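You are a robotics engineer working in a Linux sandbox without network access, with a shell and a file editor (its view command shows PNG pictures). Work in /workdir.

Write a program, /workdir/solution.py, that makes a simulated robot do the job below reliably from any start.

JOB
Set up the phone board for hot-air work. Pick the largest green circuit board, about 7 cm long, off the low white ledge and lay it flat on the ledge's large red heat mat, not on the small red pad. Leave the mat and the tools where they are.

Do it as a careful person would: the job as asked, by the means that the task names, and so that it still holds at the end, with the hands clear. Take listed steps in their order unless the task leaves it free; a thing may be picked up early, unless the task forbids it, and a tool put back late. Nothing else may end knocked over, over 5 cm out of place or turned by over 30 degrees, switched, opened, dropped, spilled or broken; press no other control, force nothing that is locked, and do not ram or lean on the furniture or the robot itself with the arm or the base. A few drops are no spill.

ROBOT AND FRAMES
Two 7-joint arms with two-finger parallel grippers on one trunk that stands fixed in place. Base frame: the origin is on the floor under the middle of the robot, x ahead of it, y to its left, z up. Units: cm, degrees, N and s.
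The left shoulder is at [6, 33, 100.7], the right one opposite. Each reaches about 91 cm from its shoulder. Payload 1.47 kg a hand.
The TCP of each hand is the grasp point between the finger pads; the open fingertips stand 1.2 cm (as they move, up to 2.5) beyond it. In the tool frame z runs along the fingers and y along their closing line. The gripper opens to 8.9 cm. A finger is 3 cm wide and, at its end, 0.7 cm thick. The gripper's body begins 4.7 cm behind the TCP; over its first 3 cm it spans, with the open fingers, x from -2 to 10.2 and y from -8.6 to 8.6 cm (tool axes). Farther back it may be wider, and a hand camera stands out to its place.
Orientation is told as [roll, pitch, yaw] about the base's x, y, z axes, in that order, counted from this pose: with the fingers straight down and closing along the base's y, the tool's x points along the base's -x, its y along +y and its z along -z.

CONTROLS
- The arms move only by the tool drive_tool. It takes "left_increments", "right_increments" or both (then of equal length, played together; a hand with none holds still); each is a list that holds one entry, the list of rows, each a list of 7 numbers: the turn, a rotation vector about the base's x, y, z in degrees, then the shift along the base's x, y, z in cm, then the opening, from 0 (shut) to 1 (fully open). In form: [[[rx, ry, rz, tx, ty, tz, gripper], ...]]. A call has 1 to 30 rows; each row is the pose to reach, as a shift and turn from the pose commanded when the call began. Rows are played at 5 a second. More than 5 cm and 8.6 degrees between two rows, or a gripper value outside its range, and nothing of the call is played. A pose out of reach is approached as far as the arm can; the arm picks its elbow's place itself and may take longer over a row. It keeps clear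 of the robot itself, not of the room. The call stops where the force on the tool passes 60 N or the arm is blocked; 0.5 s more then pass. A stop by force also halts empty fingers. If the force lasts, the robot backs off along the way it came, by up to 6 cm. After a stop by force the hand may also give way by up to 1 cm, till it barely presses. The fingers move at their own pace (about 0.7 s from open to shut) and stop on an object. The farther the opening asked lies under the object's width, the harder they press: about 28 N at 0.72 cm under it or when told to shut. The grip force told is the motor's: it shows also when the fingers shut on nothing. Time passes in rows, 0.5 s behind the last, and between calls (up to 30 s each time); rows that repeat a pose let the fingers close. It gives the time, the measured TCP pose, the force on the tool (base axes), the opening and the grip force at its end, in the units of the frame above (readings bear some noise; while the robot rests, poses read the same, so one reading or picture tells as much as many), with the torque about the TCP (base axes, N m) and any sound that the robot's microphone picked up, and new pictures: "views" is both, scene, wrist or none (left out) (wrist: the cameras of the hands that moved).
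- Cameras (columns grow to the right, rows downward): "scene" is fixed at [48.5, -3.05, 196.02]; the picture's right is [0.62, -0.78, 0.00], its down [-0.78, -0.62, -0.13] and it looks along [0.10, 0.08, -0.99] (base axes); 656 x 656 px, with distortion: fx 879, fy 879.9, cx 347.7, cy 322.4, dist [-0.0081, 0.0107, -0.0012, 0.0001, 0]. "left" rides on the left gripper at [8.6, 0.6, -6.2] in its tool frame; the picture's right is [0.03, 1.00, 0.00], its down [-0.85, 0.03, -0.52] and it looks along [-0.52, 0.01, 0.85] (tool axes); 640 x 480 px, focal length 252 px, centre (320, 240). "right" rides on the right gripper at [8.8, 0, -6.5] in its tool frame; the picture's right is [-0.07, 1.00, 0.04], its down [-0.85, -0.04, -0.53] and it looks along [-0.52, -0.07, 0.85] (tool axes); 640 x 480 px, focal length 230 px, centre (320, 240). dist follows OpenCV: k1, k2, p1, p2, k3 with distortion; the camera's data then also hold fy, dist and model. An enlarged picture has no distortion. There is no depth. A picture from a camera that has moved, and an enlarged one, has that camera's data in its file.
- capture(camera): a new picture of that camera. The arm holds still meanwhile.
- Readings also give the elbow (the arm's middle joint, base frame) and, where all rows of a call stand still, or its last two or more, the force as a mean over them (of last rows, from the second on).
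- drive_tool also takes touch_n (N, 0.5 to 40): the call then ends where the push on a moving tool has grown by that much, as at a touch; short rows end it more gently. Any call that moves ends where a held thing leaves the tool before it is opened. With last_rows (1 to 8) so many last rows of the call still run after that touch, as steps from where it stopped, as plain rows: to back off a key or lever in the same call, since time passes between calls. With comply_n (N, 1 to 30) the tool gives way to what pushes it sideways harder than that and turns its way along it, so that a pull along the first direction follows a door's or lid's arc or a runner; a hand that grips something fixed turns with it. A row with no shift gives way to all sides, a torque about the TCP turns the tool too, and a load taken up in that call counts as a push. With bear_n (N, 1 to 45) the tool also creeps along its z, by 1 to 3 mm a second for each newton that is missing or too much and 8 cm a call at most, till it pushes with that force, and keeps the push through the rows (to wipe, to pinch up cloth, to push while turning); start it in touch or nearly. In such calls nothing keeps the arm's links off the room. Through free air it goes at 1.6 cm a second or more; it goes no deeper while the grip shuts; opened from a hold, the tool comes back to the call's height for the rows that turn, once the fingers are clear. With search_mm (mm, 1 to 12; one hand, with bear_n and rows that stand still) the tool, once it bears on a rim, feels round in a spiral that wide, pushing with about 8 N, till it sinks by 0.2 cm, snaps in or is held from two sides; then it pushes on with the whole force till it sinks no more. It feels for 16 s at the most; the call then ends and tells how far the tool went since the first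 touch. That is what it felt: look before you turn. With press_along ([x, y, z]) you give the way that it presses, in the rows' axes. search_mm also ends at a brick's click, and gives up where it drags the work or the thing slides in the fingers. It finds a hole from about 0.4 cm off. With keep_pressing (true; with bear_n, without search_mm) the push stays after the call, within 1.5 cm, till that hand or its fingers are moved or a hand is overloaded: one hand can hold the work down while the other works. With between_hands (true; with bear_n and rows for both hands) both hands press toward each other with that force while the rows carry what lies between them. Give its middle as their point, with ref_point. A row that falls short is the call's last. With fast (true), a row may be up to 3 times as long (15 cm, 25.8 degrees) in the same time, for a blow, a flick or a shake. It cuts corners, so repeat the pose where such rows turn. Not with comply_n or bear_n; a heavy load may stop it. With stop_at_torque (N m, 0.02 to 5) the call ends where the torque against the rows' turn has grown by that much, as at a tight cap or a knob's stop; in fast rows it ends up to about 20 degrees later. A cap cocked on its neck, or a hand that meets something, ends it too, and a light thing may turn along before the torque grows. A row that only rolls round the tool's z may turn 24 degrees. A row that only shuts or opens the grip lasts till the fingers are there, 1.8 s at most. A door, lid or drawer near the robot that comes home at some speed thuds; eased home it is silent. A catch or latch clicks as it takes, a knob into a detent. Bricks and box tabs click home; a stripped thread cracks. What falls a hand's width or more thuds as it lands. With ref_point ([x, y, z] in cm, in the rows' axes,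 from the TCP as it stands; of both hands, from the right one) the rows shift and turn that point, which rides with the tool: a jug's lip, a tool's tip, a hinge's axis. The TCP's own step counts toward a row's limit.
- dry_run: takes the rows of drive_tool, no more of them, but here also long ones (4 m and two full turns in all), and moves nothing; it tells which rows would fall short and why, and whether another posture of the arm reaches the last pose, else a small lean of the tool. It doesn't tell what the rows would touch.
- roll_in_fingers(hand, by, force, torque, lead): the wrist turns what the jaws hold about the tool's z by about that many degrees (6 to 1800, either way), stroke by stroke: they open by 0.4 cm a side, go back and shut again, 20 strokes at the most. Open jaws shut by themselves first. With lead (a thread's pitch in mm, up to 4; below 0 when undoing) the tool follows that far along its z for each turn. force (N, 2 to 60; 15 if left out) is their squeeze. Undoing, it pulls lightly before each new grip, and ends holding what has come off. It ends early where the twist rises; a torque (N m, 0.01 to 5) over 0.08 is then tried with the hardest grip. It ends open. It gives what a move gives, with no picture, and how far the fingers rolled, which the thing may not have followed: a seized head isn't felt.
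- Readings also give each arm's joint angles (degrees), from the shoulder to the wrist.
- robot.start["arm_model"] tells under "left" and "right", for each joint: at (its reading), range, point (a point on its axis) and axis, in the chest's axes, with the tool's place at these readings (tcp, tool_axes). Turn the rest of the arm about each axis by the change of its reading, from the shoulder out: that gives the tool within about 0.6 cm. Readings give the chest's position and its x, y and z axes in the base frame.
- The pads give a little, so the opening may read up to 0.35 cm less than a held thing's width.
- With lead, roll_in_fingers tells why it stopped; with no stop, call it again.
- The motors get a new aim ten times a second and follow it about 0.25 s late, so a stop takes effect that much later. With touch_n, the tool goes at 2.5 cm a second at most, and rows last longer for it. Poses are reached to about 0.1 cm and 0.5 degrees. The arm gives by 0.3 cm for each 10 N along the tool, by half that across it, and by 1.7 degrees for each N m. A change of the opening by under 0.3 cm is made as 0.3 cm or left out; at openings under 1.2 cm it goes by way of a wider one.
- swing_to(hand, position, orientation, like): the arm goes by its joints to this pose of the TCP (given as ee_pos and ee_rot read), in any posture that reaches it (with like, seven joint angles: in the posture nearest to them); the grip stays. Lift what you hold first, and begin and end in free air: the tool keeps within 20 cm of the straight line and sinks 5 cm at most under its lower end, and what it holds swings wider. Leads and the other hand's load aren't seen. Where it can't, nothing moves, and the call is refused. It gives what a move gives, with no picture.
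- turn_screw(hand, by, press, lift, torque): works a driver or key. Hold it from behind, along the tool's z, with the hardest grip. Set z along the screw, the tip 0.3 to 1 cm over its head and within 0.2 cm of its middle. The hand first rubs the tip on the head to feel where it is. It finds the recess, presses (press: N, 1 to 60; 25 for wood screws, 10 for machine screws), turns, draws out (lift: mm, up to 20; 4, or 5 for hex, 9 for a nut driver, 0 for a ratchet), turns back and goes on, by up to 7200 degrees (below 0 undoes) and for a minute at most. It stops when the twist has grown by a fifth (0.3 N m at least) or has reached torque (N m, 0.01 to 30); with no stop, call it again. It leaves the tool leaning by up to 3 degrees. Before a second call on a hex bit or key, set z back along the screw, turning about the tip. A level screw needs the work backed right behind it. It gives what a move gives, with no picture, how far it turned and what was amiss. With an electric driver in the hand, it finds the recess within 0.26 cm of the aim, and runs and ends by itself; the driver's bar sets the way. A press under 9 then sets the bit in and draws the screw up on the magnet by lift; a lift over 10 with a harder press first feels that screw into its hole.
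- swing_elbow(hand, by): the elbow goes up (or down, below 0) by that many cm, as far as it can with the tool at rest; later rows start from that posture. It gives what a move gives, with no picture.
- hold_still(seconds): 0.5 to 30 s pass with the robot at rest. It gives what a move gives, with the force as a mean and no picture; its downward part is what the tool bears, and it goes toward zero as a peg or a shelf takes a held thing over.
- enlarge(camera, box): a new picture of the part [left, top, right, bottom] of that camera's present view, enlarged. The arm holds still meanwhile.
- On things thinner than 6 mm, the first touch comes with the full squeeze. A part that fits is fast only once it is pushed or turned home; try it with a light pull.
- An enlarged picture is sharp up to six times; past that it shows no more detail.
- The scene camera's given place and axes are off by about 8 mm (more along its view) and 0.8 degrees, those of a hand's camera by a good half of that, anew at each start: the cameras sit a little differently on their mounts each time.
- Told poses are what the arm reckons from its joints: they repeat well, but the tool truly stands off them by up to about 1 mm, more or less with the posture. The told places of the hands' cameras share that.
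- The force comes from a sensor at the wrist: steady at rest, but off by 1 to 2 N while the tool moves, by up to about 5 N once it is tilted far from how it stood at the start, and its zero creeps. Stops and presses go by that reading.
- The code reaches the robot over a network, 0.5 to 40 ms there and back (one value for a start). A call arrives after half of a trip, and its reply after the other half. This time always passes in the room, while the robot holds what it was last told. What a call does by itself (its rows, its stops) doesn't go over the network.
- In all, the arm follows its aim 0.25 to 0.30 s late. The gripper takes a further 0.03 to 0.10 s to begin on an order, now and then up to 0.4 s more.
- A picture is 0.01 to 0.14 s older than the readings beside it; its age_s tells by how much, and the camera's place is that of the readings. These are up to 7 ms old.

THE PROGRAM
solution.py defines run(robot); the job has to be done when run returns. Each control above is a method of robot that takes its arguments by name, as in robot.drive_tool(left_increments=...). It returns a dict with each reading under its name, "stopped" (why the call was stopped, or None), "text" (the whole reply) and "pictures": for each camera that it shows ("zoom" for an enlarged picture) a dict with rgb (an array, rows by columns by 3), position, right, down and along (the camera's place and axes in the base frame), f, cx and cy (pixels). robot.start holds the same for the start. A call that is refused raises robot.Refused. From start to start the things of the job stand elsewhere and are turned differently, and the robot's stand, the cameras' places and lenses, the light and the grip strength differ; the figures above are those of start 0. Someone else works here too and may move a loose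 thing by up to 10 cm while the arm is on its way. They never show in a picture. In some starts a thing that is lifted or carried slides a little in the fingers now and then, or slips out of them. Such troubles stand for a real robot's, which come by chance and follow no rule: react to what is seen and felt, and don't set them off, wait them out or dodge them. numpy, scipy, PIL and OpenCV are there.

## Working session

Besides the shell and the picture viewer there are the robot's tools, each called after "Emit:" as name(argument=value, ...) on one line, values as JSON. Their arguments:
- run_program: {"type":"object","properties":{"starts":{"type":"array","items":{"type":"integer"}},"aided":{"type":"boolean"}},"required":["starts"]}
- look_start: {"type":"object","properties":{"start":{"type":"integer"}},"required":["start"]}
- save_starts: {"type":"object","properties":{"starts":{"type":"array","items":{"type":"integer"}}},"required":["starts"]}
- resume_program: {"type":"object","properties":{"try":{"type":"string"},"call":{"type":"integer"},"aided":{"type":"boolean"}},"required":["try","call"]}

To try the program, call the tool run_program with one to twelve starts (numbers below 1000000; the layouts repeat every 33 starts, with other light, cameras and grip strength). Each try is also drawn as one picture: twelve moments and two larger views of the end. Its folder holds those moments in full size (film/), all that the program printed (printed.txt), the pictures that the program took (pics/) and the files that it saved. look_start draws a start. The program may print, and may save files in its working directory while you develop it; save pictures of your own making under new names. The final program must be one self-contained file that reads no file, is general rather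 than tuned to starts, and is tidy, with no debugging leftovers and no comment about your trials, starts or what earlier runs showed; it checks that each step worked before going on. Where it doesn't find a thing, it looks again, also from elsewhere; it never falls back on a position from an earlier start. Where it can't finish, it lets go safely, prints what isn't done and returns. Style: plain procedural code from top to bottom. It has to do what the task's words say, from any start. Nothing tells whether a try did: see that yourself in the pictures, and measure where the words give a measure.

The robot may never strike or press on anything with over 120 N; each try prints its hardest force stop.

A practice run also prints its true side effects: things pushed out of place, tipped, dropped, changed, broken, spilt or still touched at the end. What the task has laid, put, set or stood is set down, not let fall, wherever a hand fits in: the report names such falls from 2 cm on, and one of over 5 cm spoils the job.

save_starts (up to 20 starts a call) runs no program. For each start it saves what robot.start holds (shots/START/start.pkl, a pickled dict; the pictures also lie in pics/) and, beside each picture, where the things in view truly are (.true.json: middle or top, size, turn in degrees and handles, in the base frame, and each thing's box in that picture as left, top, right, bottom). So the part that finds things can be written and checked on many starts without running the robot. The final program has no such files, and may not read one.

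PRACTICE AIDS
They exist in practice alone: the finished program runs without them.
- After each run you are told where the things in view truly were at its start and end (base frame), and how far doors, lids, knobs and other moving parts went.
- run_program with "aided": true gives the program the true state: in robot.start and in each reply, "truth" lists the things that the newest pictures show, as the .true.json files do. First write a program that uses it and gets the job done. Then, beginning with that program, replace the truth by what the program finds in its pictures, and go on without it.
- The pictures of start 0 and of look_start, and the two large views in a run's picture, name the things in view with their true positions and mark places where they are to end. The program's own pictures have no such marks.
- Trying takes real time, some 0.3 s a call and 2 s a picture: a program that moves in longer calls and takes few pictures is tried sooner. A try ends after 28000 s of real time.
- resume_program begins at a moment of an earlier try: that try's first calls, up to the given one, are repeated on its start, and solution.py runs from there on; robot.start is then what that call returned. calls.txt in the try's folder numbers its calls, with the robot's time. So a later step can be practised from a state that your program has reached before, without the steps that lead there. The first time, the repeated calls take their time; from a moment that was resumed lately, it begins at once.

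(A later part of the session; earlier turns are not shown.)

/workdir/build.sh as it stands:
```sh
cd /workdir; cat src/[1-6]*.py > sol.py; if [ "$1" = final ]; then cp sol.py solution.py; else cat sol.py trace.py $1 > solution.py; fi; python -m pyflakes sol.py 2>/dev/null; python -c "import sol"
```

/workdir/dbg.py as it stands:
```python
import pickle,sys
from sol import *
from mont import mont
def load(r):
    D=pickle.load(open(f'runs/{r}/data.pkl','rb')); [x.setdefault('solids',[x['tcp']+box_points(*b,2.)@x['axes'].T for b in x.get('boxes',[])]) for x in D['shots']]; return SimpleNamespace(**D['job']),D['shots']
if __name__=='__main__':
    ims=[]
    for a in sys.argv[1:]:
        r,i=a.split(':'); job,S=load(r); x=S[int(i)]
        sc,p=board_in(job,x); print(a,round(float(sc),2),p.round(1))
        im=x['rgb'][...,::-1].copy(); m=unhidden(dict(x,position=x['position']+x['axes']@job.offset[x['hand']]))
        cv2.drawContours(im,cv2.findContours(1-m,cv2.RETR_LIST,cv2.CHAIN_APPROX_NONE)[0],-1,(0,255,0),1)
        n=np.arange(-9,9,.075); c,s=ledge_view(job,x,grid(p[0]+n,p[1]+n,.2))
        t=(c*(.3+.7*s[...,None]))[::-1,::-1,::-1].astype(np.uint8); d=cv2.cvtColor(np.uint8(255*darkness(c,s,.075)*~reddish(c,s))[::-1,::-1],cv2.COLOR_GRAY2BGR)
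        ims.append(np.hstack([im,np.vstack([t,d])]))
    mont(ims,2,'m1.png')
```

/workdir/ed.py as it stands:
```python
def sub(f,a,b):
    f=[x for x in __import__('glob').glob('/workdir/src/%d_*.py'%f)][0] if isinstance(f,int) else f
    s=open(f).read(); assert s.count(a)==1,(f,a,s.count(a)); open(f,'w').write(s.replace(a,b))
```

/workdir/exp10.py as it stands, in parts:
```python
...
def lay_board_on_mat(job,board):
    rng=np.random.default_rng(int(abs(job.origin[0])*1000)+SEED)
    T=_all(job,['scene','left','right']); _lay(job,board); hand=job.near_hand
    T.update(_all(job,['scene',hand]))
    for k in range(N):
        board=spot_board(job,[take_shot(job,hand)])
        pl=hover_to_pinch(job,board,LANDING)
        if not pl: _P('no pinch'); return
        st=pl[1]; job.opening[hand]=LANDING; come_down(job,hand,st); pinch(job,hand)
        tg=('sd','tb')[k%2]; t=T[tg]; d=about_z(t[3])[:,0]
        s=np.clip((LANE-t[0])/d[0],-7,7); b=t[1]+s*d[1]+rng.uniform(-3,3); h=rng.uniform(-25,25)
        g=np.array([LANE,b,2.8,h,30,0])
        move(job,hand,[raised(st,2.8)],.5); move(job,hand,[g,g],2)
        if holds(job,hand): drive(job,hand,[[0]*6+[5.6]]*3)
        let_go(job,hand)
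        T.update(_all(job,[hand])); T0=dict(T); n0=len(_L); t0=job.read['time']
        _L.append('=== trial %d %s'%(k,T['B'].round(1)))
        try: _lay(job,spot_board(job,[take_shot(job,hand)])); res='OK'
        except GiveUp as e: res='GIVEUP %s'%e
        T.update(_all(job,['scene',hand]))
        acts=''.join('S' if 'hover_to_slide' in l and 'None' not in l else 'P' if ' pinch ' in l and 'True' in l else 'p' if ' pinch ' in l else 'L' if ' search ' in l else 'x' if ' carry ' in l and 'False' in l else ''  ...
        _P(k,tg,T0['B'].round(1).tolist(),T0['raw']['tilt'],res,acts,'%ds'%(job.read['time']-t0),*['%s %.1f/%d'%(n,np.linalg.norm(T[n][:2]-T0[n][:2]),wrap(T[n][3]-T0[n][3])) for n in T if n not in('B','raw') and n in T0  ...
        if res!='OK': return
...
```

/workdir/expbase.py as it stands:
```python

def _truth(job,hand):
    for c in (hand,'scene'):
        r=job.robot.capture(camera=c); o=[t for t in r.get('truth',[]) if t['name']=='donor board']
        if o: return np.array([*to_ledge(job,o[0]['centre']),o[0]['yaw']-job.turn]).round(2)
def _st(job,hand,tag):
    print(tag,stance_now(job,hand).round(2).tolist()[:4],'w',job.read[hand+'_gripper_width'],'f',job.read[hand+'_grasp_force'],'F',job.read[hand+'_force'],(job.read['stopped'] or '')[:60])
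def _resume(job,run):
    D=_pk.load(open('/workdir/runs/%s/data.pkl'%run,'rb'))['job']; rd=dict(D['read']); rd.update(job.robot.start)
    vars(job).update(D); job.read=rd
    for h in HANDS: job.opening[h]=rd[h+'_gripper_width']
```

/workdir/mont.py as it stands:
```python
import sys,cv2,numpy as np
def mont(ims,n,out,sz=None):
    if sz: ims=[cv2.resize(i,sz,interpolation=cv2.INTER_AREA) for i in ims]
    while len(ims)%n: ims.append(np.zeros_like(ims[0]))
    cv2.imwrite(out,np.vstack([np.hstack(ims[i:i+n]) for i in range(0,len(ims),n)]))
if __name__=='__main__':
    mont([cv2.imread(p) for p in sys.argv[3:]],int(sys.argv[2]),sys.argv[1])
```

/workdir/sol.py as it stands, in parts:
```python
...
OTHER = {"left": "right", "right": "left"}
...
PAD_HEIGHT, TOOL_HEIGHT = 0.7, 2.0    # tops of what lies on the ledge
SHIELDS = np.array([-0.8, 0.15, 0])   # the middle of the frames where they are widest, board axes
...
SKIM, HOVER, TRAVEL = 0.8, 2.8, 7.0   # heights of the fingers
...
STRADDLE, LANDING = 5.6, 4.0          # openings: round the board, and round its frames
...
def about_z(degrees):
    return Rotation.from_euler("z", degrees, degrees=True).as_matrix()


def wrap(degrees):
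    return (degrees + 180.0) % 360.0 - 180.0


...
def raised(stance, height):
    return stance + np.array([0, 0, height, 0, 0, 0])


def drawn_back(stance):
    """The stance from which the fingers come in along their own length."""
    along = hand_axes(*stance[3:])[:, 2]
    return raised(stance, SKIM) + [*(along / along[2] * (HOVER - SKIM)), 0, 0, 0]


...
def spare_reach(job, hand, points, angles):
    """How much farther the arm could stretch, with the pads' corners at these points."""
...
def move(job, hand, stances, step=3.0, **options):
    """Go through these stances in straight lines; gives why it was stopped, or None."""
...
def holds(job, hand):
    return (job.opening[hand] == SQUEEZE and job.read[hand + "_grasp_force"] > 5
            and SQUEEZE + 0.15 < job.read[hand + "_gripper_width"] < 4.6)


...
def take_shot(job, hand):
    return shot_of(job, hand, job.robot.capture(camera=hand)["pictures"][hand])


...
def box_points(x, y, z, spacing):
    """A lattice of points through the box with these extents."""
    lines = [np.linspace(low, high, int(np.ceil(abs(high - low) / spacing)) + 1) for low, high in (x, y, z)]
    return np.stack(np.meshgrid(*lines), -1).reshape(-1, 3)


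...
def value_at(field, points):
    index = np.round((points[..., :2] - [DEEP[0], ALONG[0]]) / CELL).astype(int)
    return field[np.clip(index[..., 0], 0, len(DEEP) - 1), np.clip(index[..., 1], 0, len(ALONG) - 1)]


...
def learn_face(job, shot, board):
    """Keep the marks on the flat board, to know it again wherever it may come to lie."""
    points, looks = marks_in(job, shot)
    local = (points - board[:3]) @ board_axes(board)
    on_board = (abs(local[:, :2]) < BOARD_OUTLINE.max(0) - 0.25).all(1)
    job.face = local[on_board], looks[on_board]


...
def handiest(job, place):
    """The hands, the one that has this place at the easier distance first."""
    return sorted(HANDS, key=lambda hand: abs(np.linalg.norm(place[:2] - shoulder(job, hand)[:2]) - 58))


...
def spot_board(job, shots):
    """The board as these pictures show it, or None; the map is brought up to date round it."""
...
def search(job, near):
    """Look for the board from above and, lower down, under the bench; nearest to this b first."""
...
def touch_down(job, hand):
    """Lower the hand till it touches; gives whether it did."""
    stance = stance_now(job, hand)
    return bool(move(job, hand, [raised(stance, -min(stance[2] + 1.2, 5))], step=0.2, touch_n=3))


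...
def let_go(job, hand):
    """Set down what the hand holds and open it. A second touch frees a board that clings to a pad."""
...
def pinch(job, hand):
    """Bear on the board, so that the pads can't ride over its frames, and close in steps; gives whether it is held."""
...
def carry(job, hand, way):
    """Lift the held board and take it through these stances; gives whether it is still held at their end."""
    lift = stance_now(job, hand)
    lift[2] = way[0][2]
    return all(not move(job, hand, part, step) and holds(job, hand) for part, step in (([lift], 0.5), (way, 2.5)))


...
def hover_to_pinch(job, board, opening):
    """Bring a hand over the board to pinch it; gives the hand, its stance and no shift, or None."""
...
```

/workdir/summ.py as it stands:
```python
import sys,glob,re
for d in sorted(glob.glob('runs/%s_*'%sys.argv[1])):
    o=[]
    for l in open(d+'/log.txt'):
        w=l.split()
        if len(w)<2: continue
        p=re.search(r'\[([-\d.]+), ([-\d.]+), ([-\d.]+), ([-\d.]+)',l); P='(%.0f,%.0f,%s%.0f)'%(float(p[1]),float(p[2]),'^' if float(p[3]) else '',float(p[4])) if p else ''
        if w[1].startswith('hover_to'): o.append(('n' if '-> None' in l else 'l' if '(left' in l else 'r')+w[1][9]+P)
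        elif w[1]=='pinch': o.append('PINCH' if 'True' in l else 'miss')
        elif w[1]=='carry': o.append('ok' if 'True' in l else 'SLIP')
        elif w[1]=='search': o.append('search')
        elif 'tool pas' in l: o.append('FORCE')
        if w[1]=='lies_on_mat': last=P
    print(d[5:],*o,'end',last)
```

```bash
cd /workdir && rm -rf src_bak27 && cp -r src src_bak32 && cat expbase.py > exp13.py; cat >> exp13.py <<'EOF'
def lay_board_on_mat(job,board):
    global SQUEEZE
    for k in range(2):
        hand,st,_=hover_to_pinch(job,board,STRADDLE); shot=take_shot(job,hand); board=spot_board(job,[shot])
    learn_face(job,shot,board); home=st.copy(); home[0]=7.5; home[1]-=2
    for sq in (2.7,2.95)*4:
        SQUEEZE=sq
        b=spot_board(job,[take_shot(job,hand)]); _S.clear()
        if b is None: b=search(job,home[1])
        st=np.array([*([*b[:2],0]+about_z(b[3])@SHIELDS),wrap(2*(b[3]-home[3]))/2+home[3],30,0]); job.opening[hand]=4.0
        move(job,hand,[drawn_back(st),raised(st,.6)],1); touch_down(job,hand)
        out=[sq,pinch(job,hand),'%.2f:%.0f'%(job.read[hand+'_gripper_width'],job.read[hand+'_grasp_force'])]
        t0=job.read['time']; ok=carry(job,hand,[raised(st,1),raised(home,1)])
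        while ok and job.read['time']<t0+25:
            ok=not move(job,hand,[raised(home,1)+[0,d,0,0,0,0] for d in (-2,2,-2,2,0)],2) and holds(job,hand)
        out+=['held' if ok else 'SLIP','%.0fs'%(job.read['time']-t0),'%.2f:%.0f'%(job.read[hand+'_gripper_width'],job.read[hand+'_grasp_force'])]
        let_go(job,hand); print(*out,file=open('exp.txt','a'))
EOF
sh build.sh exp13.py
```

```text
(no output)
```

Emit:
run_program(starts=[45,48,47,1], aided=true)

```text
start 45: the program ran to its end; ended at 321 s after 304 calls; force stops 0; side effects: none; picture: runs/033_start45/film.png
truly, at the start (base frame, cm): donor board middle [52.4, -29.4, 72.2], turned -10.0 degrees; worn heat mat top [60.5, 7.5, 72.2], turned -94.0 degrees; warmer dial middle [70.8, -27.8, 82.6], turned to 0.0 degrees (shut 0.0, open 270.0); opened phone middle [66.8, -21.8, 77.9], turned -90.0 degrees; warmer power switch middle [71.7, -23.3, 82.7], turned to -0.0 degrees (shut 0.0, open 24.0); precision screwdriver middle [55.9, -16.8, 72.9], turned -155.0 degrees; clear wrapper film middle [62.7, -21.9, 72.3], its own corners [[59.2, -18.9, 72.7], [60.0, -25.7, 72.0], [66.2, -24.9, 72.0], [65.3, -18.1, 72.8]], 100% lying open; red laminating pad middle [64.0, -13.4, 72.3], turned -73.0 degrees; UV start key middle [70.9, -54.8, 86.5], slid to -0.0 (shut 0.0, open 0.2); UV curing lamp middle [71.7, -51.0, 81.9], turned -94.0 degrees; charger power switch middle [81.1, -37.6, 79.4], turned to -0.0 degrees (shut 0.0, open 24.0); screen warmer middle [83.1, -23.5, 82.8], turned -94.0 degrees; old toothbrush middle [62.4, 0.0, 72.9], turned -132.0 degrees; blue port board middle [71.8, 3.5, 77.8], turned -38.0 degrees; cell charger middle [86.6, -39.7, 79.5], turned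 -94.0 degrees; scratched circuit board middle [67.2, -63.2, 77.6], turned -86.0 degrees
truly, at the end (base frame, cm): donor board middle [55.5, -31.8, 72.2], turned -9.0 degrees; worn heat mat top [60.5, 7.5, 72.2], turned -94.0 degrees; precision screwdriver middle [55.9, -16.8, 72.9], turned -155.0 degrees; clear wrapper film middle [62.7, -21.9, 72.3], its own corners [[59.2, -18.9, 72.7], [60.0, -25.7, 72.0], [66.2, -24.9, 72.0], [65.3, -18.1, 72.8]], 100% lying open; opened phone middle [66.8, -21.8, 77.9], turned -90.0 degrees; warmer dial middle [70.8, -27.8, 82.6], turned to 0.0 degrees (shut 0.0, open 270.0); warmer power switch middle [71.7, -23.3, 82.7], turned to -0.0 degrees (shut 0.0, open 24.0); red laminating pad middle [64.0, -13.4, 72.3], turned -73.0 degrees; scratched circuit board middle [67.2, -63.2, 77.6], turned -86.0 degrees; UV start key middle [70.9, -54.8, 86.5], slid to -0.0 (shut 0.0, open 0.2); phone back cover middle [72.2, -70.6, 78.9], turned -94.0 degrees; keypad phone middle [72.2, -70.6, 78.1], turned -94.0 degrees; UV curing lamp middle [71.7, -51.0, 81.9], turned -94.0 degrees; cracked screen middle [72.5, -78.7, 78.2], turned -94.0 degrees; cracked smartphone middle [72.5, -78.7, 77.8], turned -94.0 degrees; screen warmer middle [83.1, -23.5, 82.8], turned -94.0 degrees
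truly, parts that move: warmer dial turns from 0 (shut) to 270 (open) degrees: 0 at the start, 0 to 0 on the way, 0 at the end; warmer power switch turns from 0 (shut) to 24 (open) degrees: -0 at the start, -0 to -0 on the way, -0 at the end; UV start key slides from 0 (shut) to 2 (open) mm: -0 at the start, -0 to -0 on the way, -0 at the end; charger power switch turns from 0 (shut) to 24 (open) degrees: -0 at the start, -0 to -0 on the way, -0 at the end
The board lies flat on the large red mat.

start 48: the program ran to its end; ended at 360 s after 176 calls; force stops 0; side effects: none; picture: runs/033_start48/film.png
truly, at the start (base frame, cm): donor board middle [52.6, -21.0, 73.7], turned 17.0 degrees; worn heat mat top [57.1, 17.1, 73.7], turned -83.0 degrees; blue port board middle [68.1, 13.6, 79.3], turned -34.0 degrees; SIM reader flex cable middle [68.6, 10.7, 80.0], turned 41.0 degrees; old toothbrush middle [60.5, 10.1, 74.4], turned -120.0 degrees; camera bracket middle [75.3, 23.9, 79.5], turned -74.0 degrees; buzzer module middle [72.6, 34.4, 79.6], turned -75.0 degrees; used paper wipe middle [78.2, 27.4, 79.4], its own corners [[75.6, 30.1, 79.3], [77.9, 23.6, 79.3], [80.8, 24.6, 79.3], [78.5, 31.1, 79.3]], 100% lying open; display label card middle [75.3, 8.1, 79.3], turned -22.0 degrees; headphone jack board middle [73.1, 37.7, 79.3], turned -39.0 degrees; precision screwdriver middle [53.9, -7.9, 74.4], turned -151.0 degrees; black SIM tray middle [78.2, 11.5, 79.4], turned -3.0 degrees; blue SIM tray middle [80.3, 14.3, 79.4], turned -13.0 degrees; steel connector bracket middle [79.2, 31.5, 79.4], turned 6.0 degrees; cracked screen glass middle [78.3, 35.4, 79.9], turned 10.0 degrees; silicone repair mat middle [81.7, 21.4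, 79.2], turned -90.0 degrees
truly, at the end (base frame, cm): donor board middle [55.8, -22.9, 73.7], turned 17.0 degrees; worn heat mat top [57.1, 17.1, 73.7], turned -83.0 degrees; clear wrapper film middle [61.0, -12.5, 73.7], its own corners [[57.3, -9.7, 74.2], [58.7, -16.5, 73.5], [64.8, -15.2, 73.5], [63.3, -8.4, 74.2]], 100% lying open; precision screwdriver middle [53.9, -7.9, 74.4], turned -151.0 degrees; opened phone middle [64.8, -11.5, 79.4], turned -84.0 degrees; warmer dial middle [69.6, -17.7, 84.1], turned to 0.0 degrees (shut 0.0, open 270.0); warmer power switch middle [70.2, -13.2, 84.2], turned to -0.0 degrees (shut 0.0, open 24.0); red laminating pad middle [61.7, -3.8, 73.8], turned -69.0 degrees; scratched circuit board middle [68.9, -53.3, 79.1], turned -82.0 degrees; charger power switch middle [80.6, -26.6, 80.9], turned to -0.0 degrees (shut 0.0, open 24.0); UV start key middle [71.9, -44.6, 87.9], slid to -0.0 (shut 0.0, open 0.2); UV curing lamp middle [72.4, -40.8, 83.4], turned -90.0 degrees; screen warmer middle [81.5, -12.4, 84.3], turned -90.0 degrees; phone back cover middle [76.9, -59.4, 80.4], turned -98.0 degrees; cracked screen middle [75.4, -68.2, 79.7], turned -90.0 degrees; keypad phone middle [76.9, -59.4, 79.6], turned -98.0 degrees
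truly, parts that move: warmer dial turns from 0 (shut) to 270 (open) degrees: 0 at the start, 0 to 0 on the way, 0 at the end; warmer power switch turns from 0 (shut) to 24 (open) degrees: -0 at the start, -0 to -0 on the way, -0 at the end; charger power switch turns from 0 (shut) to 24 (open) degrees: -0 at the start, -0 to -0 on the way, -0 at the end; UV start key slides from 0 (shut) to 2 (open) mm: -0 at the start, -0 to -0 on the way, -0 at the end
The board lies flat on the large red mat.

start 47: the program ran to its end; ended at 219 s after 119 calls; force stops 0; side effects: none; picture: runs/033_start47/film.png
truly, at the start (base frame, cm): donor board middle [62.1, -11.2, 72.1], turned 11.0 degrees; worn heat mat top [68.2, 28.3, 72.2], turned -85.0 degrees; warmer dial middle [79.5, -7.5, 82.6], turned to 0.0 degrees (shut 0.0, open 270.0); warmer power switch middle [80.2, -3.1, 82.7], turned to -0.0 degrees (shut 0.0, open 24.0); opened phone middle [76.0, 0.7, 77.9], turned -92.0 degrees; precision screwdriver middle [64.1, 2.7, 72.9], turned -152.0 degrees; clear wrapper film middle [71.0, -2.1, 72.2], its own corners [[67.4, 0.8, 72.7], [68.6, -6.0, 72.0], [74.7, -4.9, 72.0], [73.5, 1.9, 72.7]], 100% lying open; UV start key middle [80.9, -34.5, 86.4], slid to -0.0 (shut 0.0, open 0.2); UV curing lamp middle [81.5, -30.7, 81.9], turned -92.0 degrees; charger power switch middle [90.2, -16.8, 79.4], turned to -0.0 degrees (shut 0.0, open 24.0); red laminating pad middle [71.9, 6.5, 72.3], turned -71.0 degrees; screen warmer middle [91.5, -2.7, 82.8], turned -92.0 degrees; scratched circuit board middle [78.5, -42.6, 77.6], turned -92.0 degrees; cell charger middle [95.9, -18.6, 79.5], turned -92.0 degrees; old toothbrush middle [71.4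, 21.2, 72.9], turned -122.0 degrees; blue port board middle [78.9, 23.7, 77.8], turned -36.0 degrees
truly, at the end (base frame, cm): donor board middle [65.2, -14.9, 72.1], turned 10.0 degrees; worn heat mat top [68.2, 28.3, 72.2], turned -85.0 degrees; clear wrapper film middle [71.0, -2.1, 72.2], its own corners [[67.4, 0.8, 72.7], [68.6, -6.0, 72.0], [74.7, -4.9, 72.0], [73.5, 1.9, 72.7]], 100% lying open; precision screwdriver middle [64.1, 2.7, 72.9], turned -152.0 degrees; warmer dial middle [79.5, -7.5, 82.6], turned to 0.0 degrees (shut 0.0, open 270.0); opened phone middle [76.0, 0.7, 77.9], turned -92.0 degrees; warmer power switch middle [80.2, -3.1, 82.7], turned to -0.0 degrees (shut 0.0, open 24.0); red laminating pad middle [71.9, 6.5, 72.3], turned -71.0 degrees; UV curing lamp middle [81.5, -30.7, 81.9], turned -92.0 degrees; charger power switch middle [90.2, -16.8, 79.4], turned to -0.0 degrees (shut 0.0, open 24.0); screen warmer middle [91.5, -2.7, 82.8], turned -92.0 degrees; cell charger middle [95.9, -18.6, 79.5], turned -92.0 degrees; old toothbrush middle [71.4, 21.2, 72.9], turned -122.0 degrees; SIM reader flex cable middle [79.7, 20.6, 77.8], turned 38.0 degrees; display label card middle [85.9, 18.0, 77.8], turned -24.0 degrees; UV lamp cord middle [99.8, -26.8, 78.6]
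truly, parts that move: warmer dial turns from 0 (shut) to 270 (open) degrees: 0 at the start, 0 to 0 on the way, 0 at the end; warmer power switch turns from 0 (shut) to 24 (open) degrees: -0 at the start, -0 to -0 on the way, -0 at the end; UV start key slides from 0 (shut) to 2 (open) mm: -0 at the start, -0 to -0 on the way, -0 at the end; charger power switch turns from 0 (shut) to 24 (open) degrees: -0 at the start, -0 to -0 on the way, -0 at the end
The board lies flat on the large red mat.

start 1: the program ran to its end; ended at 253 s after 131 calls; force stops 0; side effects: none; picture: runs/033_start1/film.png
truly, at the start (base frame, cm): donor board middle [57.5, -5.2, 73.1], turned -1.0 degrees; worn heat mat top [59.3, 35.5, 73.1], turned -90.0 degrees; warmer dial middle [75.7, 0.3, 83.5], turned to 0.0 degrees (shut 0.0, open 270.0); warmer power switch middle [75.9, 4.8, 83.6], turned to -0.0 degrees (shut 0.0, open 24.0); UV curing lamp middle [80.4, -22.5, 82.8], turned -85.0 degrees; opened phone middle [71.3, 8.1, 78.8], turned -85.0 degrees; blue port board middle [71.6, 31.3, 78.7], turned -29.0 degrees; old toothbrush middle [61.9, 28.2, 73.8], turned -127.0 degrees; clear wrapper film middle [66.7, 4.8, 73.1], its own corners [[62.8, 7.2, 73.6], [64.8, 0.5, 72.9], [70.7, 2.3, 72.9], [68.7, 8.9, 73.7]], 100% lying open; charger power switch middle [87.5, -7.7, 80.3], turned to -0.0 degrees (shut 0.0, open 24.0); SIM reader flex cable middle [72.4, 28.4, 79.4], turned 46.0 degrees; precision screwdriver middle [59.2, 8.7, 73.8], turned -146.0 degrees; camera bracket middle [77.8, 42.1, 78.9], turned -69.0 degrees; screen warmer middle [87.1, 6.5, 83.7], turned -85.0 degrees; light sensor board middle [80.3, 40.0, 78.7], turned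 -55.0 degrees; scratched circuit board middle [81.0, -35.1, 78.5], turned -97.0 degrees
truly, at the end (base frame, cm): donor board middle [62.2, -5.2, 73.1], turned 0.0 degrees; worn heat mat top [59.3, 35.5, 73.1], turned -90.0 degrees; clear wrapper film middle [66.7, 4.8, 73.1], its own corners [[62.8, 7.2, 73.6], [64.8, 0.5, 72.9], [70.7, 2.3, 72.9], [68.7, 8.9, 73.7]], 100% lying open; precision screwdriver middle [59.2, 8.7, 73.8], turned -146.0 degrees; warmer dial middle [75.7, 0.3, 83.5], turned to 0.0 degrees (shut 0.0, open 270.0); opened phone middle [71.3, 8.1, 78.8], turned -85.0 degrees; warmer power switch middle [75.9, 4.8, 83.6], turned to -0.0 degrees (shut 0.0, open 24.0); UV start key middle [80.2, -26.3, 87.4], slid to -0.0 (shut 0.0, open 0.2); red laminating pad middle [66.7, 13.4, 73.2], turned -64.0 degrees; scratched circuit board middle [81.0, -35.1, 78.5], turned -97.0 degrees; phone back cover middle [85.5, -39.8, 79.8], turned -65.0 degrees; keypad phone middle [85.5, -39.8, 79.0], turned -65.0 degrees; UV curing lamp middle [80.4, -22.5, 82.8], turned -85.0 degrees; cracked screen middle [85.8, -49.6, 79.1], turned -85.0 degrees; cracked smartphone middle [85.8, -49.6, 78.7], turned -85.0 degrees; screen warmer middle [87.1, 6.5, 83.7], turned -85.0 degrees
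truly, parts that move: warmer dial turns from 0 (shut) to 270 (open) degrees: 0 at the start, 0 to 0 on the way, 0 at the end; warmer power switch turns from 0 (shut) to 24 (open) degrees: -0 at the start, -0 to -0 on the way, -0 at the end; charger power switch turns from 0 (shut) to 24 (open) degrees: -0 at the start, -0 to -0 on the way, -0 at the end; UV start key slides from 0 (shut) to 2 (open) mm: -0 at the start, -0 to -0 on the way, -0 at the end
The board lies flat on the large red mat.
```

```bash
cd /workdir && tail -n 9 runs/033*/exp.txt
```

```text
==> runs/033_start1/exp.txt <==
2.7 True 3.24:15 SLIP 25s 2.52:0
2.95 True 3.37:16 SLIP 5s 2.92:0
2.7 True 3.24:16 SLIP 5s 2.56:0
2.95 True 3.20:16 SLIP 12s 2.88:0
2.7 True 3.24:16 held 27s 3.24:16
2.95 True 3.24:16 SLIP 3s 2.84:9
2.7 True 3.20:16 SLIP 22s 2.68:0
2.95 True 3.24:14 SLIP 22s 2.92:0

==> runs/033_start45/exp.txt <==
2.7 True 3.26:17 held 26s 3.26:16
2.95 True 3.85:15 held 25s 3.26:17
2.7 True 3.29:16 held 25s 3.26:15
2.95 False 4.07:0 SLIP 2s 2.92:0
2.7 False 4.07:1 held 26s 3.26:16
2.95 False 4.07:2 held 25s 3.15:16
2.7 False 4.00:0 held 25s 3.26:16
2.95 False 4.07:1 held 25s 3.26:18

==> runs/033_start47/exp.txt <==
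2.7 True 3.23:17 SLIP 10s 2.73:0
2.95 True 3.23:16 SLIP 19s 2.93:0
2.7 True 3.23:18 SLIP 20s 2.49:0
2.95 True 3.23:18 SLIP 16s 2.93:0
2.7 True 3.23:14 SLIP 8s 2.64:0
2.95 True 3.23:18 SLIP 3s 2.40:0
2.7 True 3.23:15 SLIP 9s 2.64:0
2.95 True 3.23:17 SLIP 4s 2.93:0

==> runs/033_start48/exp.txt <==
2.7 True 3.37:18 held 26s 3.25:15
2.95 True 3.40:17 held 26s 3.20:15
2.7 True 3.25:16 held 25s 3.25:16
2.95 True 3.25:15 held 27s 3.25:16
2.7 True 3.37:18 held 25s 3.25:14
2.95 True 3.40:16 held 25s 3.25:16
2.7 True 3.25:15 held 25s 3.25:15
2.95 True 3.37:16 held 25s 3.25:16
```

```bash
cd /workdir; grep -B6 -A3 'pinch left -> False\|pinch right -> False' runs/033_start45/log.txt | head -32 | cut -c1-140; sed -n 150,175p runs/033_start45/calls.txt | tr '\n' ';'
```

```text
129.5 carry left [2][7.5, -26.2, 1.0, -4.5, 30.0, 0.0] -> True f 15.9
154.3 drive left -> : the force on the tool chan w 2.70/3.26 f 14.8 at [6.02, -26.21, 0.13] F [-0. -0.  0.]
157.2 drive left -> : the force on the tool chan w 5.60/5.62 f 0.1 at [6.0, -26.16, -0.17] F [-1. -0.  0.]
159.2 face_in  -> [6.9, -26.3, 0.0, -6.0, 0.0, -0.0] 
162.9 drive left -> : the force on the tool chan w 4.00/4.03 f 0.5 at [6.08, -26.16, 0.06] F [-0. -0.  0.]
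163.9 drive left -> None w 2.95/4.07 f 0.3 at [6.11, -26.27, 0.0] F [-1.  1.  9.]
163.9 pinch left -> False 
166.4 drive left -> : the held thing left the to w 2.95/2.92 f 0.0 at [6.09, -26.21, 0.23] F [-0.  0.  2.]
166.4 carry left [2][7.5, -26.2, 1.0, -4.5, 30.0, 0.0] -> False f 0.0
169.9 face_in  -> [6.9, -27.2, 0.0, -5.3, -0.0, -0.0] 
174.3 drive left -> : the force on the tool chan w 4.00/4.03 f 0.1 at [5.17, -26.67, 0.07] F [-0. -0. -0.]
175.2 drive left -> None w 2.70/4.07 f 1.1 at [5.24, -26.85, -0.02] F [-1.  1.  9.]
175.2 pinch left -> False 
177.9 carry left [2][7.5, -26.2, 1.0, -4.5, 30.0, 0.0] -> True f 16.8
202.8 drive left -> : the force on the tool chan w 2.70/3.26 f 16.6 at [5.55, -26.54, 0.16] F [-1. -0.  0.]
205.8 drive left -> : the force on the tool chan w 5.60/5.62 f 0.1 at [5.55, -26.49, -0.2] F [-1.  0.  0.]
207.7 face_in  -> [7.4, -26.7, 0.0, -4.7, -0.0, -0.0] 
212.7 drive left -> : the force on the tool chan w 4.00/4.03 f 0.0 at [5.7, -26.39, 0.04] F [-0. -0.  0.]
213.8 drive left -> None w 2.95/4.07 f 1.9 at [5.73, -26.49, 0.01] F [-1.  2. 10.]
213.8 pinch left -> False 
216.3 carry left [2][7.5, -26.2, 1.0, -4.5, 30.0, 0.0] -> True f 16.0
240.8 drive left -> : the force on the tool chan w 2.95/3.15 f 15.9 at [5.73, -26.35, 0.16] F [-0.  0.  1.]
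244.1 drive left -> : the force on the tool chan w 5.60/5.55 f 0.2 at [5.7, -26.28, -0.17] F [-0.  0.  0.]
246.0 face_in  -> [7.4, -26.6, -0.0, -5.0, -0.0, -0.0] 
250.9 drive left -> : the force on the tool chan w 4.00/3.96 f 0.0 at [5.94, -26.23, 0.08] F [-0.  0.  0.]
252.1 drive left -> None w 2.70/4.00 f 0.4 at [5.99, -26.35, 0.0] F [-1.  1. 10.]
252.1 pinch left -> False 
255.3 carry left [2][7.5, -26.2, 1.0, -4.5, 30.0, 0.0] -> True f 16.4
278.8 drive left -> : the force on the tool chan w 2.70/3.26 f 15.7 at [5.99, -26.33, 0.14] F [-0.  0.  1.]
281.6 drive left -> : the force on the tool chan w 5.60/5.62 f 0.5 at [5.96, -26.23, -0.18] F [-0.  0.  0.]
283.6 face_in  -> [7.6, -26.5, 0.0, -5.3, -0.0, -0.0] 
287.8 drive left -> : the force on the tool chan w 4.00/4.00 f 0.2 at [6.14, -26.02, 0.05] F [-0.  0.  1.]
150 174.3 s drive_tool;151 175.2 s drive_tool;152 177.1 s drive_tool;153 177.9 s drive_tool;154 178.6 s drive_tool;155 179.4 s drive_tool;156 180.1 s drive_tool;157 180.9 s drive_tool;158 181.7 s drive_tool;159 182.4 s drive_tool;160 183.2 s drive_tool;161 183.9 s drive_tool;162 184.7 s drive_tool;163 185.5 s drive_tool;164 186.2 s drive_tool;165 187.0 s drive_tool;166 187.7 s drive_tool;167 188.5 s drive_tool;168 189.3 s drive_tool;169 190.0 s drive_tool;170 190.8 s drive_tool;171 191.5 s drive_tool;172 192.3 s drive_tool;173 193.1 s drive_tool;174 193.8 s drive_tool;175 194.6 s drive_tool;
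```

```bash
cd /workdir && python - <<'EOF'
from dbg import *
job,S=load('033_start45')
for p in ([6.1,-26.2,0],[7.5,-26.2,1],[3.2,-24,0],[5.2,-26.8,0]): print(p,spare_reach(job,'left',np.array(p),(-5,30,0)).round(2))
print(job.read['left_joint angles'],job.read['arm_model']['left']['range'])
job,S=load('032_start45'); print(job.read['text'][:700])
EOF
grep -h 'hover_to_pinch' runs/033_start45/log.txt | cut -c1-150
```

```text
[6.1, -26.2, 0] -0.15
[7.5, -26.2, 1] -0.9
[3.2, -24, 0] 3.31
[5.2, -26.8, 0] -0.11
[67.7, 74.3, -23.5, 42.9, -1.4, 45.3, 55.7] [[-175.0, 175.0], [-116.0, 118.0], [-175.0, 175.0], [-3.0, 181.0], [-175.0, 175.0], [-95.0, 178.0], [-175.0, 175.0]]
time: 63.7
left_ee_pos: [52.61, 11.79, 91.1]
left_ee_rot: [0.1, 19.8, 174.6]
left_force: [-0.3, 0.0, -0.1]
left_mean force: [-0.73, 0.07, -0.09]
left_moment: [-0.01, -0.05, 0.01]
left_gripper_width: 8.88
left_grasp_force: 0.1
left_joint angles: [28.1, 1.3, -2.2, 131.8, -13.8, 28.9, 31.5]
left_elbow: [11.31, 30.41, 129.9]
right_ee_pos: [52.63, -65.91, 94.61]
right_ee_rot: [-0.2, 9.9, 144.6]
right_force: [0.2, 0.2, 0.1]
right_mean force: [0.13, 0.15, 0.08]
right_moment: [-0.02, 0.03, -0.01]
right_gripper_width: 8.88
right_grasp_force: 0.0
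right_joint angles: [88.6, -27.0, -114.9, 105.3, -30.5, 55.7, 20.2]
right_elbow: [10.39, -48.39, 125.8]
left joints allow a turn about the tool's z of: [200.
 33.8 hover_to_pinch [4.2, -24.0, 0.0, -4.5, 0.0, 0.0] 5.60 -> (left [3.4, -23.7, 0.0, -4.5, 30.0, 0.0] None) 
 36.0 hover_to_pinch [4.1, -24.4, 0.0, -4.5, 0.0, 0.0] 5.60 -> (left [3.3, -24.2, 0.0, -4.5, 30.0, 0.0] None) 
```

```bash
cd /workdir && cat > e.py <<'EOF'
from ed import sub
sub(5,'(spare - 1.5) / 3','(spare - 2.2) / 3')
sub(5,'''    passed = np.vstack([np.linspace(*leg, 50) for leg in zip(way, way[1:])])
    height = SKIM + (TOOL_HEIGHT if value_at(job.from_things, passed).min() < 5.5 else PAD_HEIGHT)
    return [raised(stance, height) for stance in way]''','''    by_tool = [value_at(job.from_things, np.linspace(*leg, 50)).min() < 5.5 for leg in zip(way, way[1:])]
    return [raised(stance, SKIM + (TOOL_HEIGHT if before or after else PAD_HEIGHT))
            for stance, before, after in zip(way, [False] + by_tool, by_tool + [False])]''')
sub(5,'box_points((-2.7, 2.7), (-1.5, 1.5), (0, 0), 0.4)','box_points((-3.0, 3.0), (-1.8, 1.8), (0, 0), 0.4)')
sub(6,'''def hover_to_pinch(job, board, opening):
    """Bring a hand over the board to pinch it; gives the hand, its stance and no shift, or None."""
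    for hand in (job.near_hand, OTHER[job.near_hand]):''','''def hover_to_pinch(job, board, opening, first_hand):
    """Bring a hand over the board to pinch it; gives the hand, its stance and no shift, or None."""
    for hand in (first_hand, OTHER[first_hand]):''')
sub(6,'''        plan = misses % 4 < 3 and hover_to_pinch(job, board, opening) or''','''        first_hand = handiest(job, board)[0] if misses > 1 else job.near_hand
        plan = misses % 4 < 3 and hover_to_pinch(job, board, opening, first_hand) or''')
EOF
python e.py; sed -i 's/hover_to_pinch(job,board,LANDING)/hover_to_pinch(job,board,LANDING,hand)/' exp10.py; cat expbase.py > exp14.py; cat >> exp14.py <<'EOF'
def get_bearings(job):
    _resume(job,'031_start46'); return spot_board(job,[take_shot(job,'right')])
EOF
sh build.sh exp14.py; cut -c1-140 runs/031_start46/log.txt | tail -4
```

```text
 21.4 survey 26 -> [11.4, -34.2, 0.0, -177.0, 0.0, 0.0] z 72.30 turn 2.8 ends [-42.   39.5] bench 16.5
 29.8 hover_to_pinch [11.4, -34.2, 0.0, -177.0, 0.0, 0.0] 5.60 -> (right [12.2, -34.3, 0.0, 3.0, 35.0, 0.0] None) 
 29.8 board_in  -> (0.58 [16.6, -32.0, 0.0, -178.5, 0.0, 0.0]) shot 4
 29.8 hover_to_pinch [16.6, -32.0, 0.0, -178.5, 0.0, 0.0] 5.60 -> None 
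```

Emit:
resume_program(try="031_start46", call=17)

```text
start 46: the program ran to its end; ended at 58 s after 28 calls; force stops 0; side effects: none; picture: runs/034_start46/film.png
truly, at the start (base frame, cm): donor board middle [72.5, -31.3, 72.4], turned -174.0 degrees; worn heat mat top [71.4, 28.5, 72.4], turned 73.0 degrees; old toothbrush middle [71.1, 36.2, 73.1], turned 35.0 degrees; blue port board middle [79.1, 20.1, 78.0], turned -31.0 degrees; SIM reader flex cable middle [80.1, 17.0, 78.0], turned 43.0 degrees; buzzer module middle [82.4, 41.1, 78.3], turned -72.0 degrees; camera bracket middle [85.7, 30.7, 78.2], turned -71.0 degrees; headphone jack board middle [82.7, 44.4, 78.0], turned -36.0 degrees; used paper wipe middle [88.3, 34.4, 78.1], its own corners [[85.6, 37.0, 78.0], [88.2, 30.6, 78.0], [91.0, 31.8, 78.0], [88.5, 38.2, 78.0]], 100% lying open; side key board middle [86.1, 44.0, 78.0], turned -54.0 degrees; display label card middle [86.6, 15.0, 78.0], turned -19.0 degrees; steel connector bracket middle [89.2, 38.6, 78.1], turned 9.0 degrees; cracked screen glass middle [88.0, 42.5, 78.6], turned 13.0 degrees; touch flex cable middle [89.0, 40.0, 78.0], turned 47.0 degrees; black SIM tray middle [89.3, 18.5, 78.1], turned 0.0 degrees; slim screwdriver middle [88.7, 42.7, 78.3], turned -43.0 degrees
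truly, at the end (base frame, cm): donor board middle [78.9, -27.5, 72.4], turned -173.0 degrees; worn heat mat top [71.4, 28.5, 72.4], turned 73.0 degrees; old toothbrush middle [71.1, 36.2, 73.1], turned 35.0 degrees; blue port board middle [79.1, 20.1, 78.0], turned -31.0 degrees; UV start key middle [86.2, -37.8, 86.7], slid to -0.0 (shut 0.0, open 0.2); warmer dial middle [82.4, -11.0, 82.8], turned to 0.0 degrees (shut 0.0, open 270.0); buzzer module middle [82.4, 41.1, 78.3], turned -72.0 degrees; SIM reader flex cable middle [80.1, 17.0, 78.0], turned 43.0 degrees; UV curing lamp middle [86.5, -33.9, 82.1], turned -87.0 degrees; camera bracket middle [85.7, 30.7, 78.2], turned -71.0 degrees; precision screwdriver middle [66.2, -2.2, 73.1], turned -147.0 degrees; headphone jack board middle [82.7, 44.4, 78.0], turned -36.0 degrees; clear wrapper film middle [73.5, -6.3, 72.4], its own corners [[69.6, -3.8, 72.9], [71.5, -10.5, 72.2], [77.5, -8.9, 72.2], [75.6, -2.2, 73.0]], 100% lying open; scratched circuit board middle [83.8, -46.6, 77.8], turned -79.0 degrees; warmer power switch middle [82.7, -6.5, 82.9], turned to -0.0 degrees (shut 0.0, open 24.0); used paper wipe middle [88.3, 34.4, 78.1], its own corners [[85.6, 37.0, 78.0], [88.2, 30.6, 78.0], [91.0, 31.8, 78.0], [88.5, 38.2, 78.0]], 100% lying open
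truly, parts that move: warmer power switch turns from 0 (shut) to 24 (open) degrees: -0 at the start, -0 to -0 on the way, -0 at the end; warmer dial turns from 0 (shut) to 270 (open) degrees: 0 at the start, 0 to 0 on the way, 0 at the end; UV start key slides from 0 (shut) to 2 (open) mm: -0 at the start, -0 to -0 on the way, -0 at the end; charger power switch turns from 0 (shut) to 24 (open) degrees: -0 at the start, -0 to -0 on the way, -0 at the end
Not done: the board isn't laid on the mat, because neither hand gets at the board where it lies.
```

```bash
cd /workdir && python summ.py 034; head -12 runs/034_start46/log.txt | cut -c1-150
```

```text
 29.8 board_in  -> (0.58 [16.6, -32.0, 0.0, -178.5, 0.0, 0.0]) shot 0
 29.8 hover_to_pinch [16.6, -32.0, 0.0, -178.5, 0.0, 0.0] 4.00 left -> None 
 34.0 hover_to_slide [16.6, -32.0, 0.0, -178.5, 0.0, 0.0] -> (right [14.0, -31.9, 0.2, 0.0, 55.0, 0.0] [-6.8, 0.0, 0.0]) 
 34.0 board_in  -> (0.61 [17.9, -31.3, 0.0, -180.0, 0.0, 0.0]) shot 1
 34.0 hover_to_pinch [17.9, -31.3, 0.0, -180.0, 0.0, 0.0] 4.00 left -> None 
 34.0 hover_to_slide [17.9, -31.3, 0.0, -180.0, 0.0, 0.0] -> None 
 38.5 board_in  -> (0.64 [17.9, -31.1, 0.0, -178.5, 0.0, 0.0]) shot 2
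 38.5 search -31.25 -> [17.9, -31.1, 0.0, -178.5, 0.0, 0.0] 
 38.5 hover_to_pinch [17.9, -31.1, 0.0, -178.5, 0.0, 0.0] 5.60 left -> None 
 38.5 hover_to_slide [17.9, -31.1, 0.0, -178.5, 0.0, 0.0] -> None 
 41.2 board_in  -> (0.64 [17.9, -31.1, 0.0, -178.5, 0.0, 0.0]) shot 3
 41.2 search -31.10 -> [17.9, -31.1, 0.0, -178.5, 0.0, 0.0] Traceback (most recent call last):
  File "/workdir/summ.py", line 14, in <module>
    print(d[5:],*o,'end',last)
                         ^^^^
NameError: name 'last' is not defined. Did you mean: 'list'?
```

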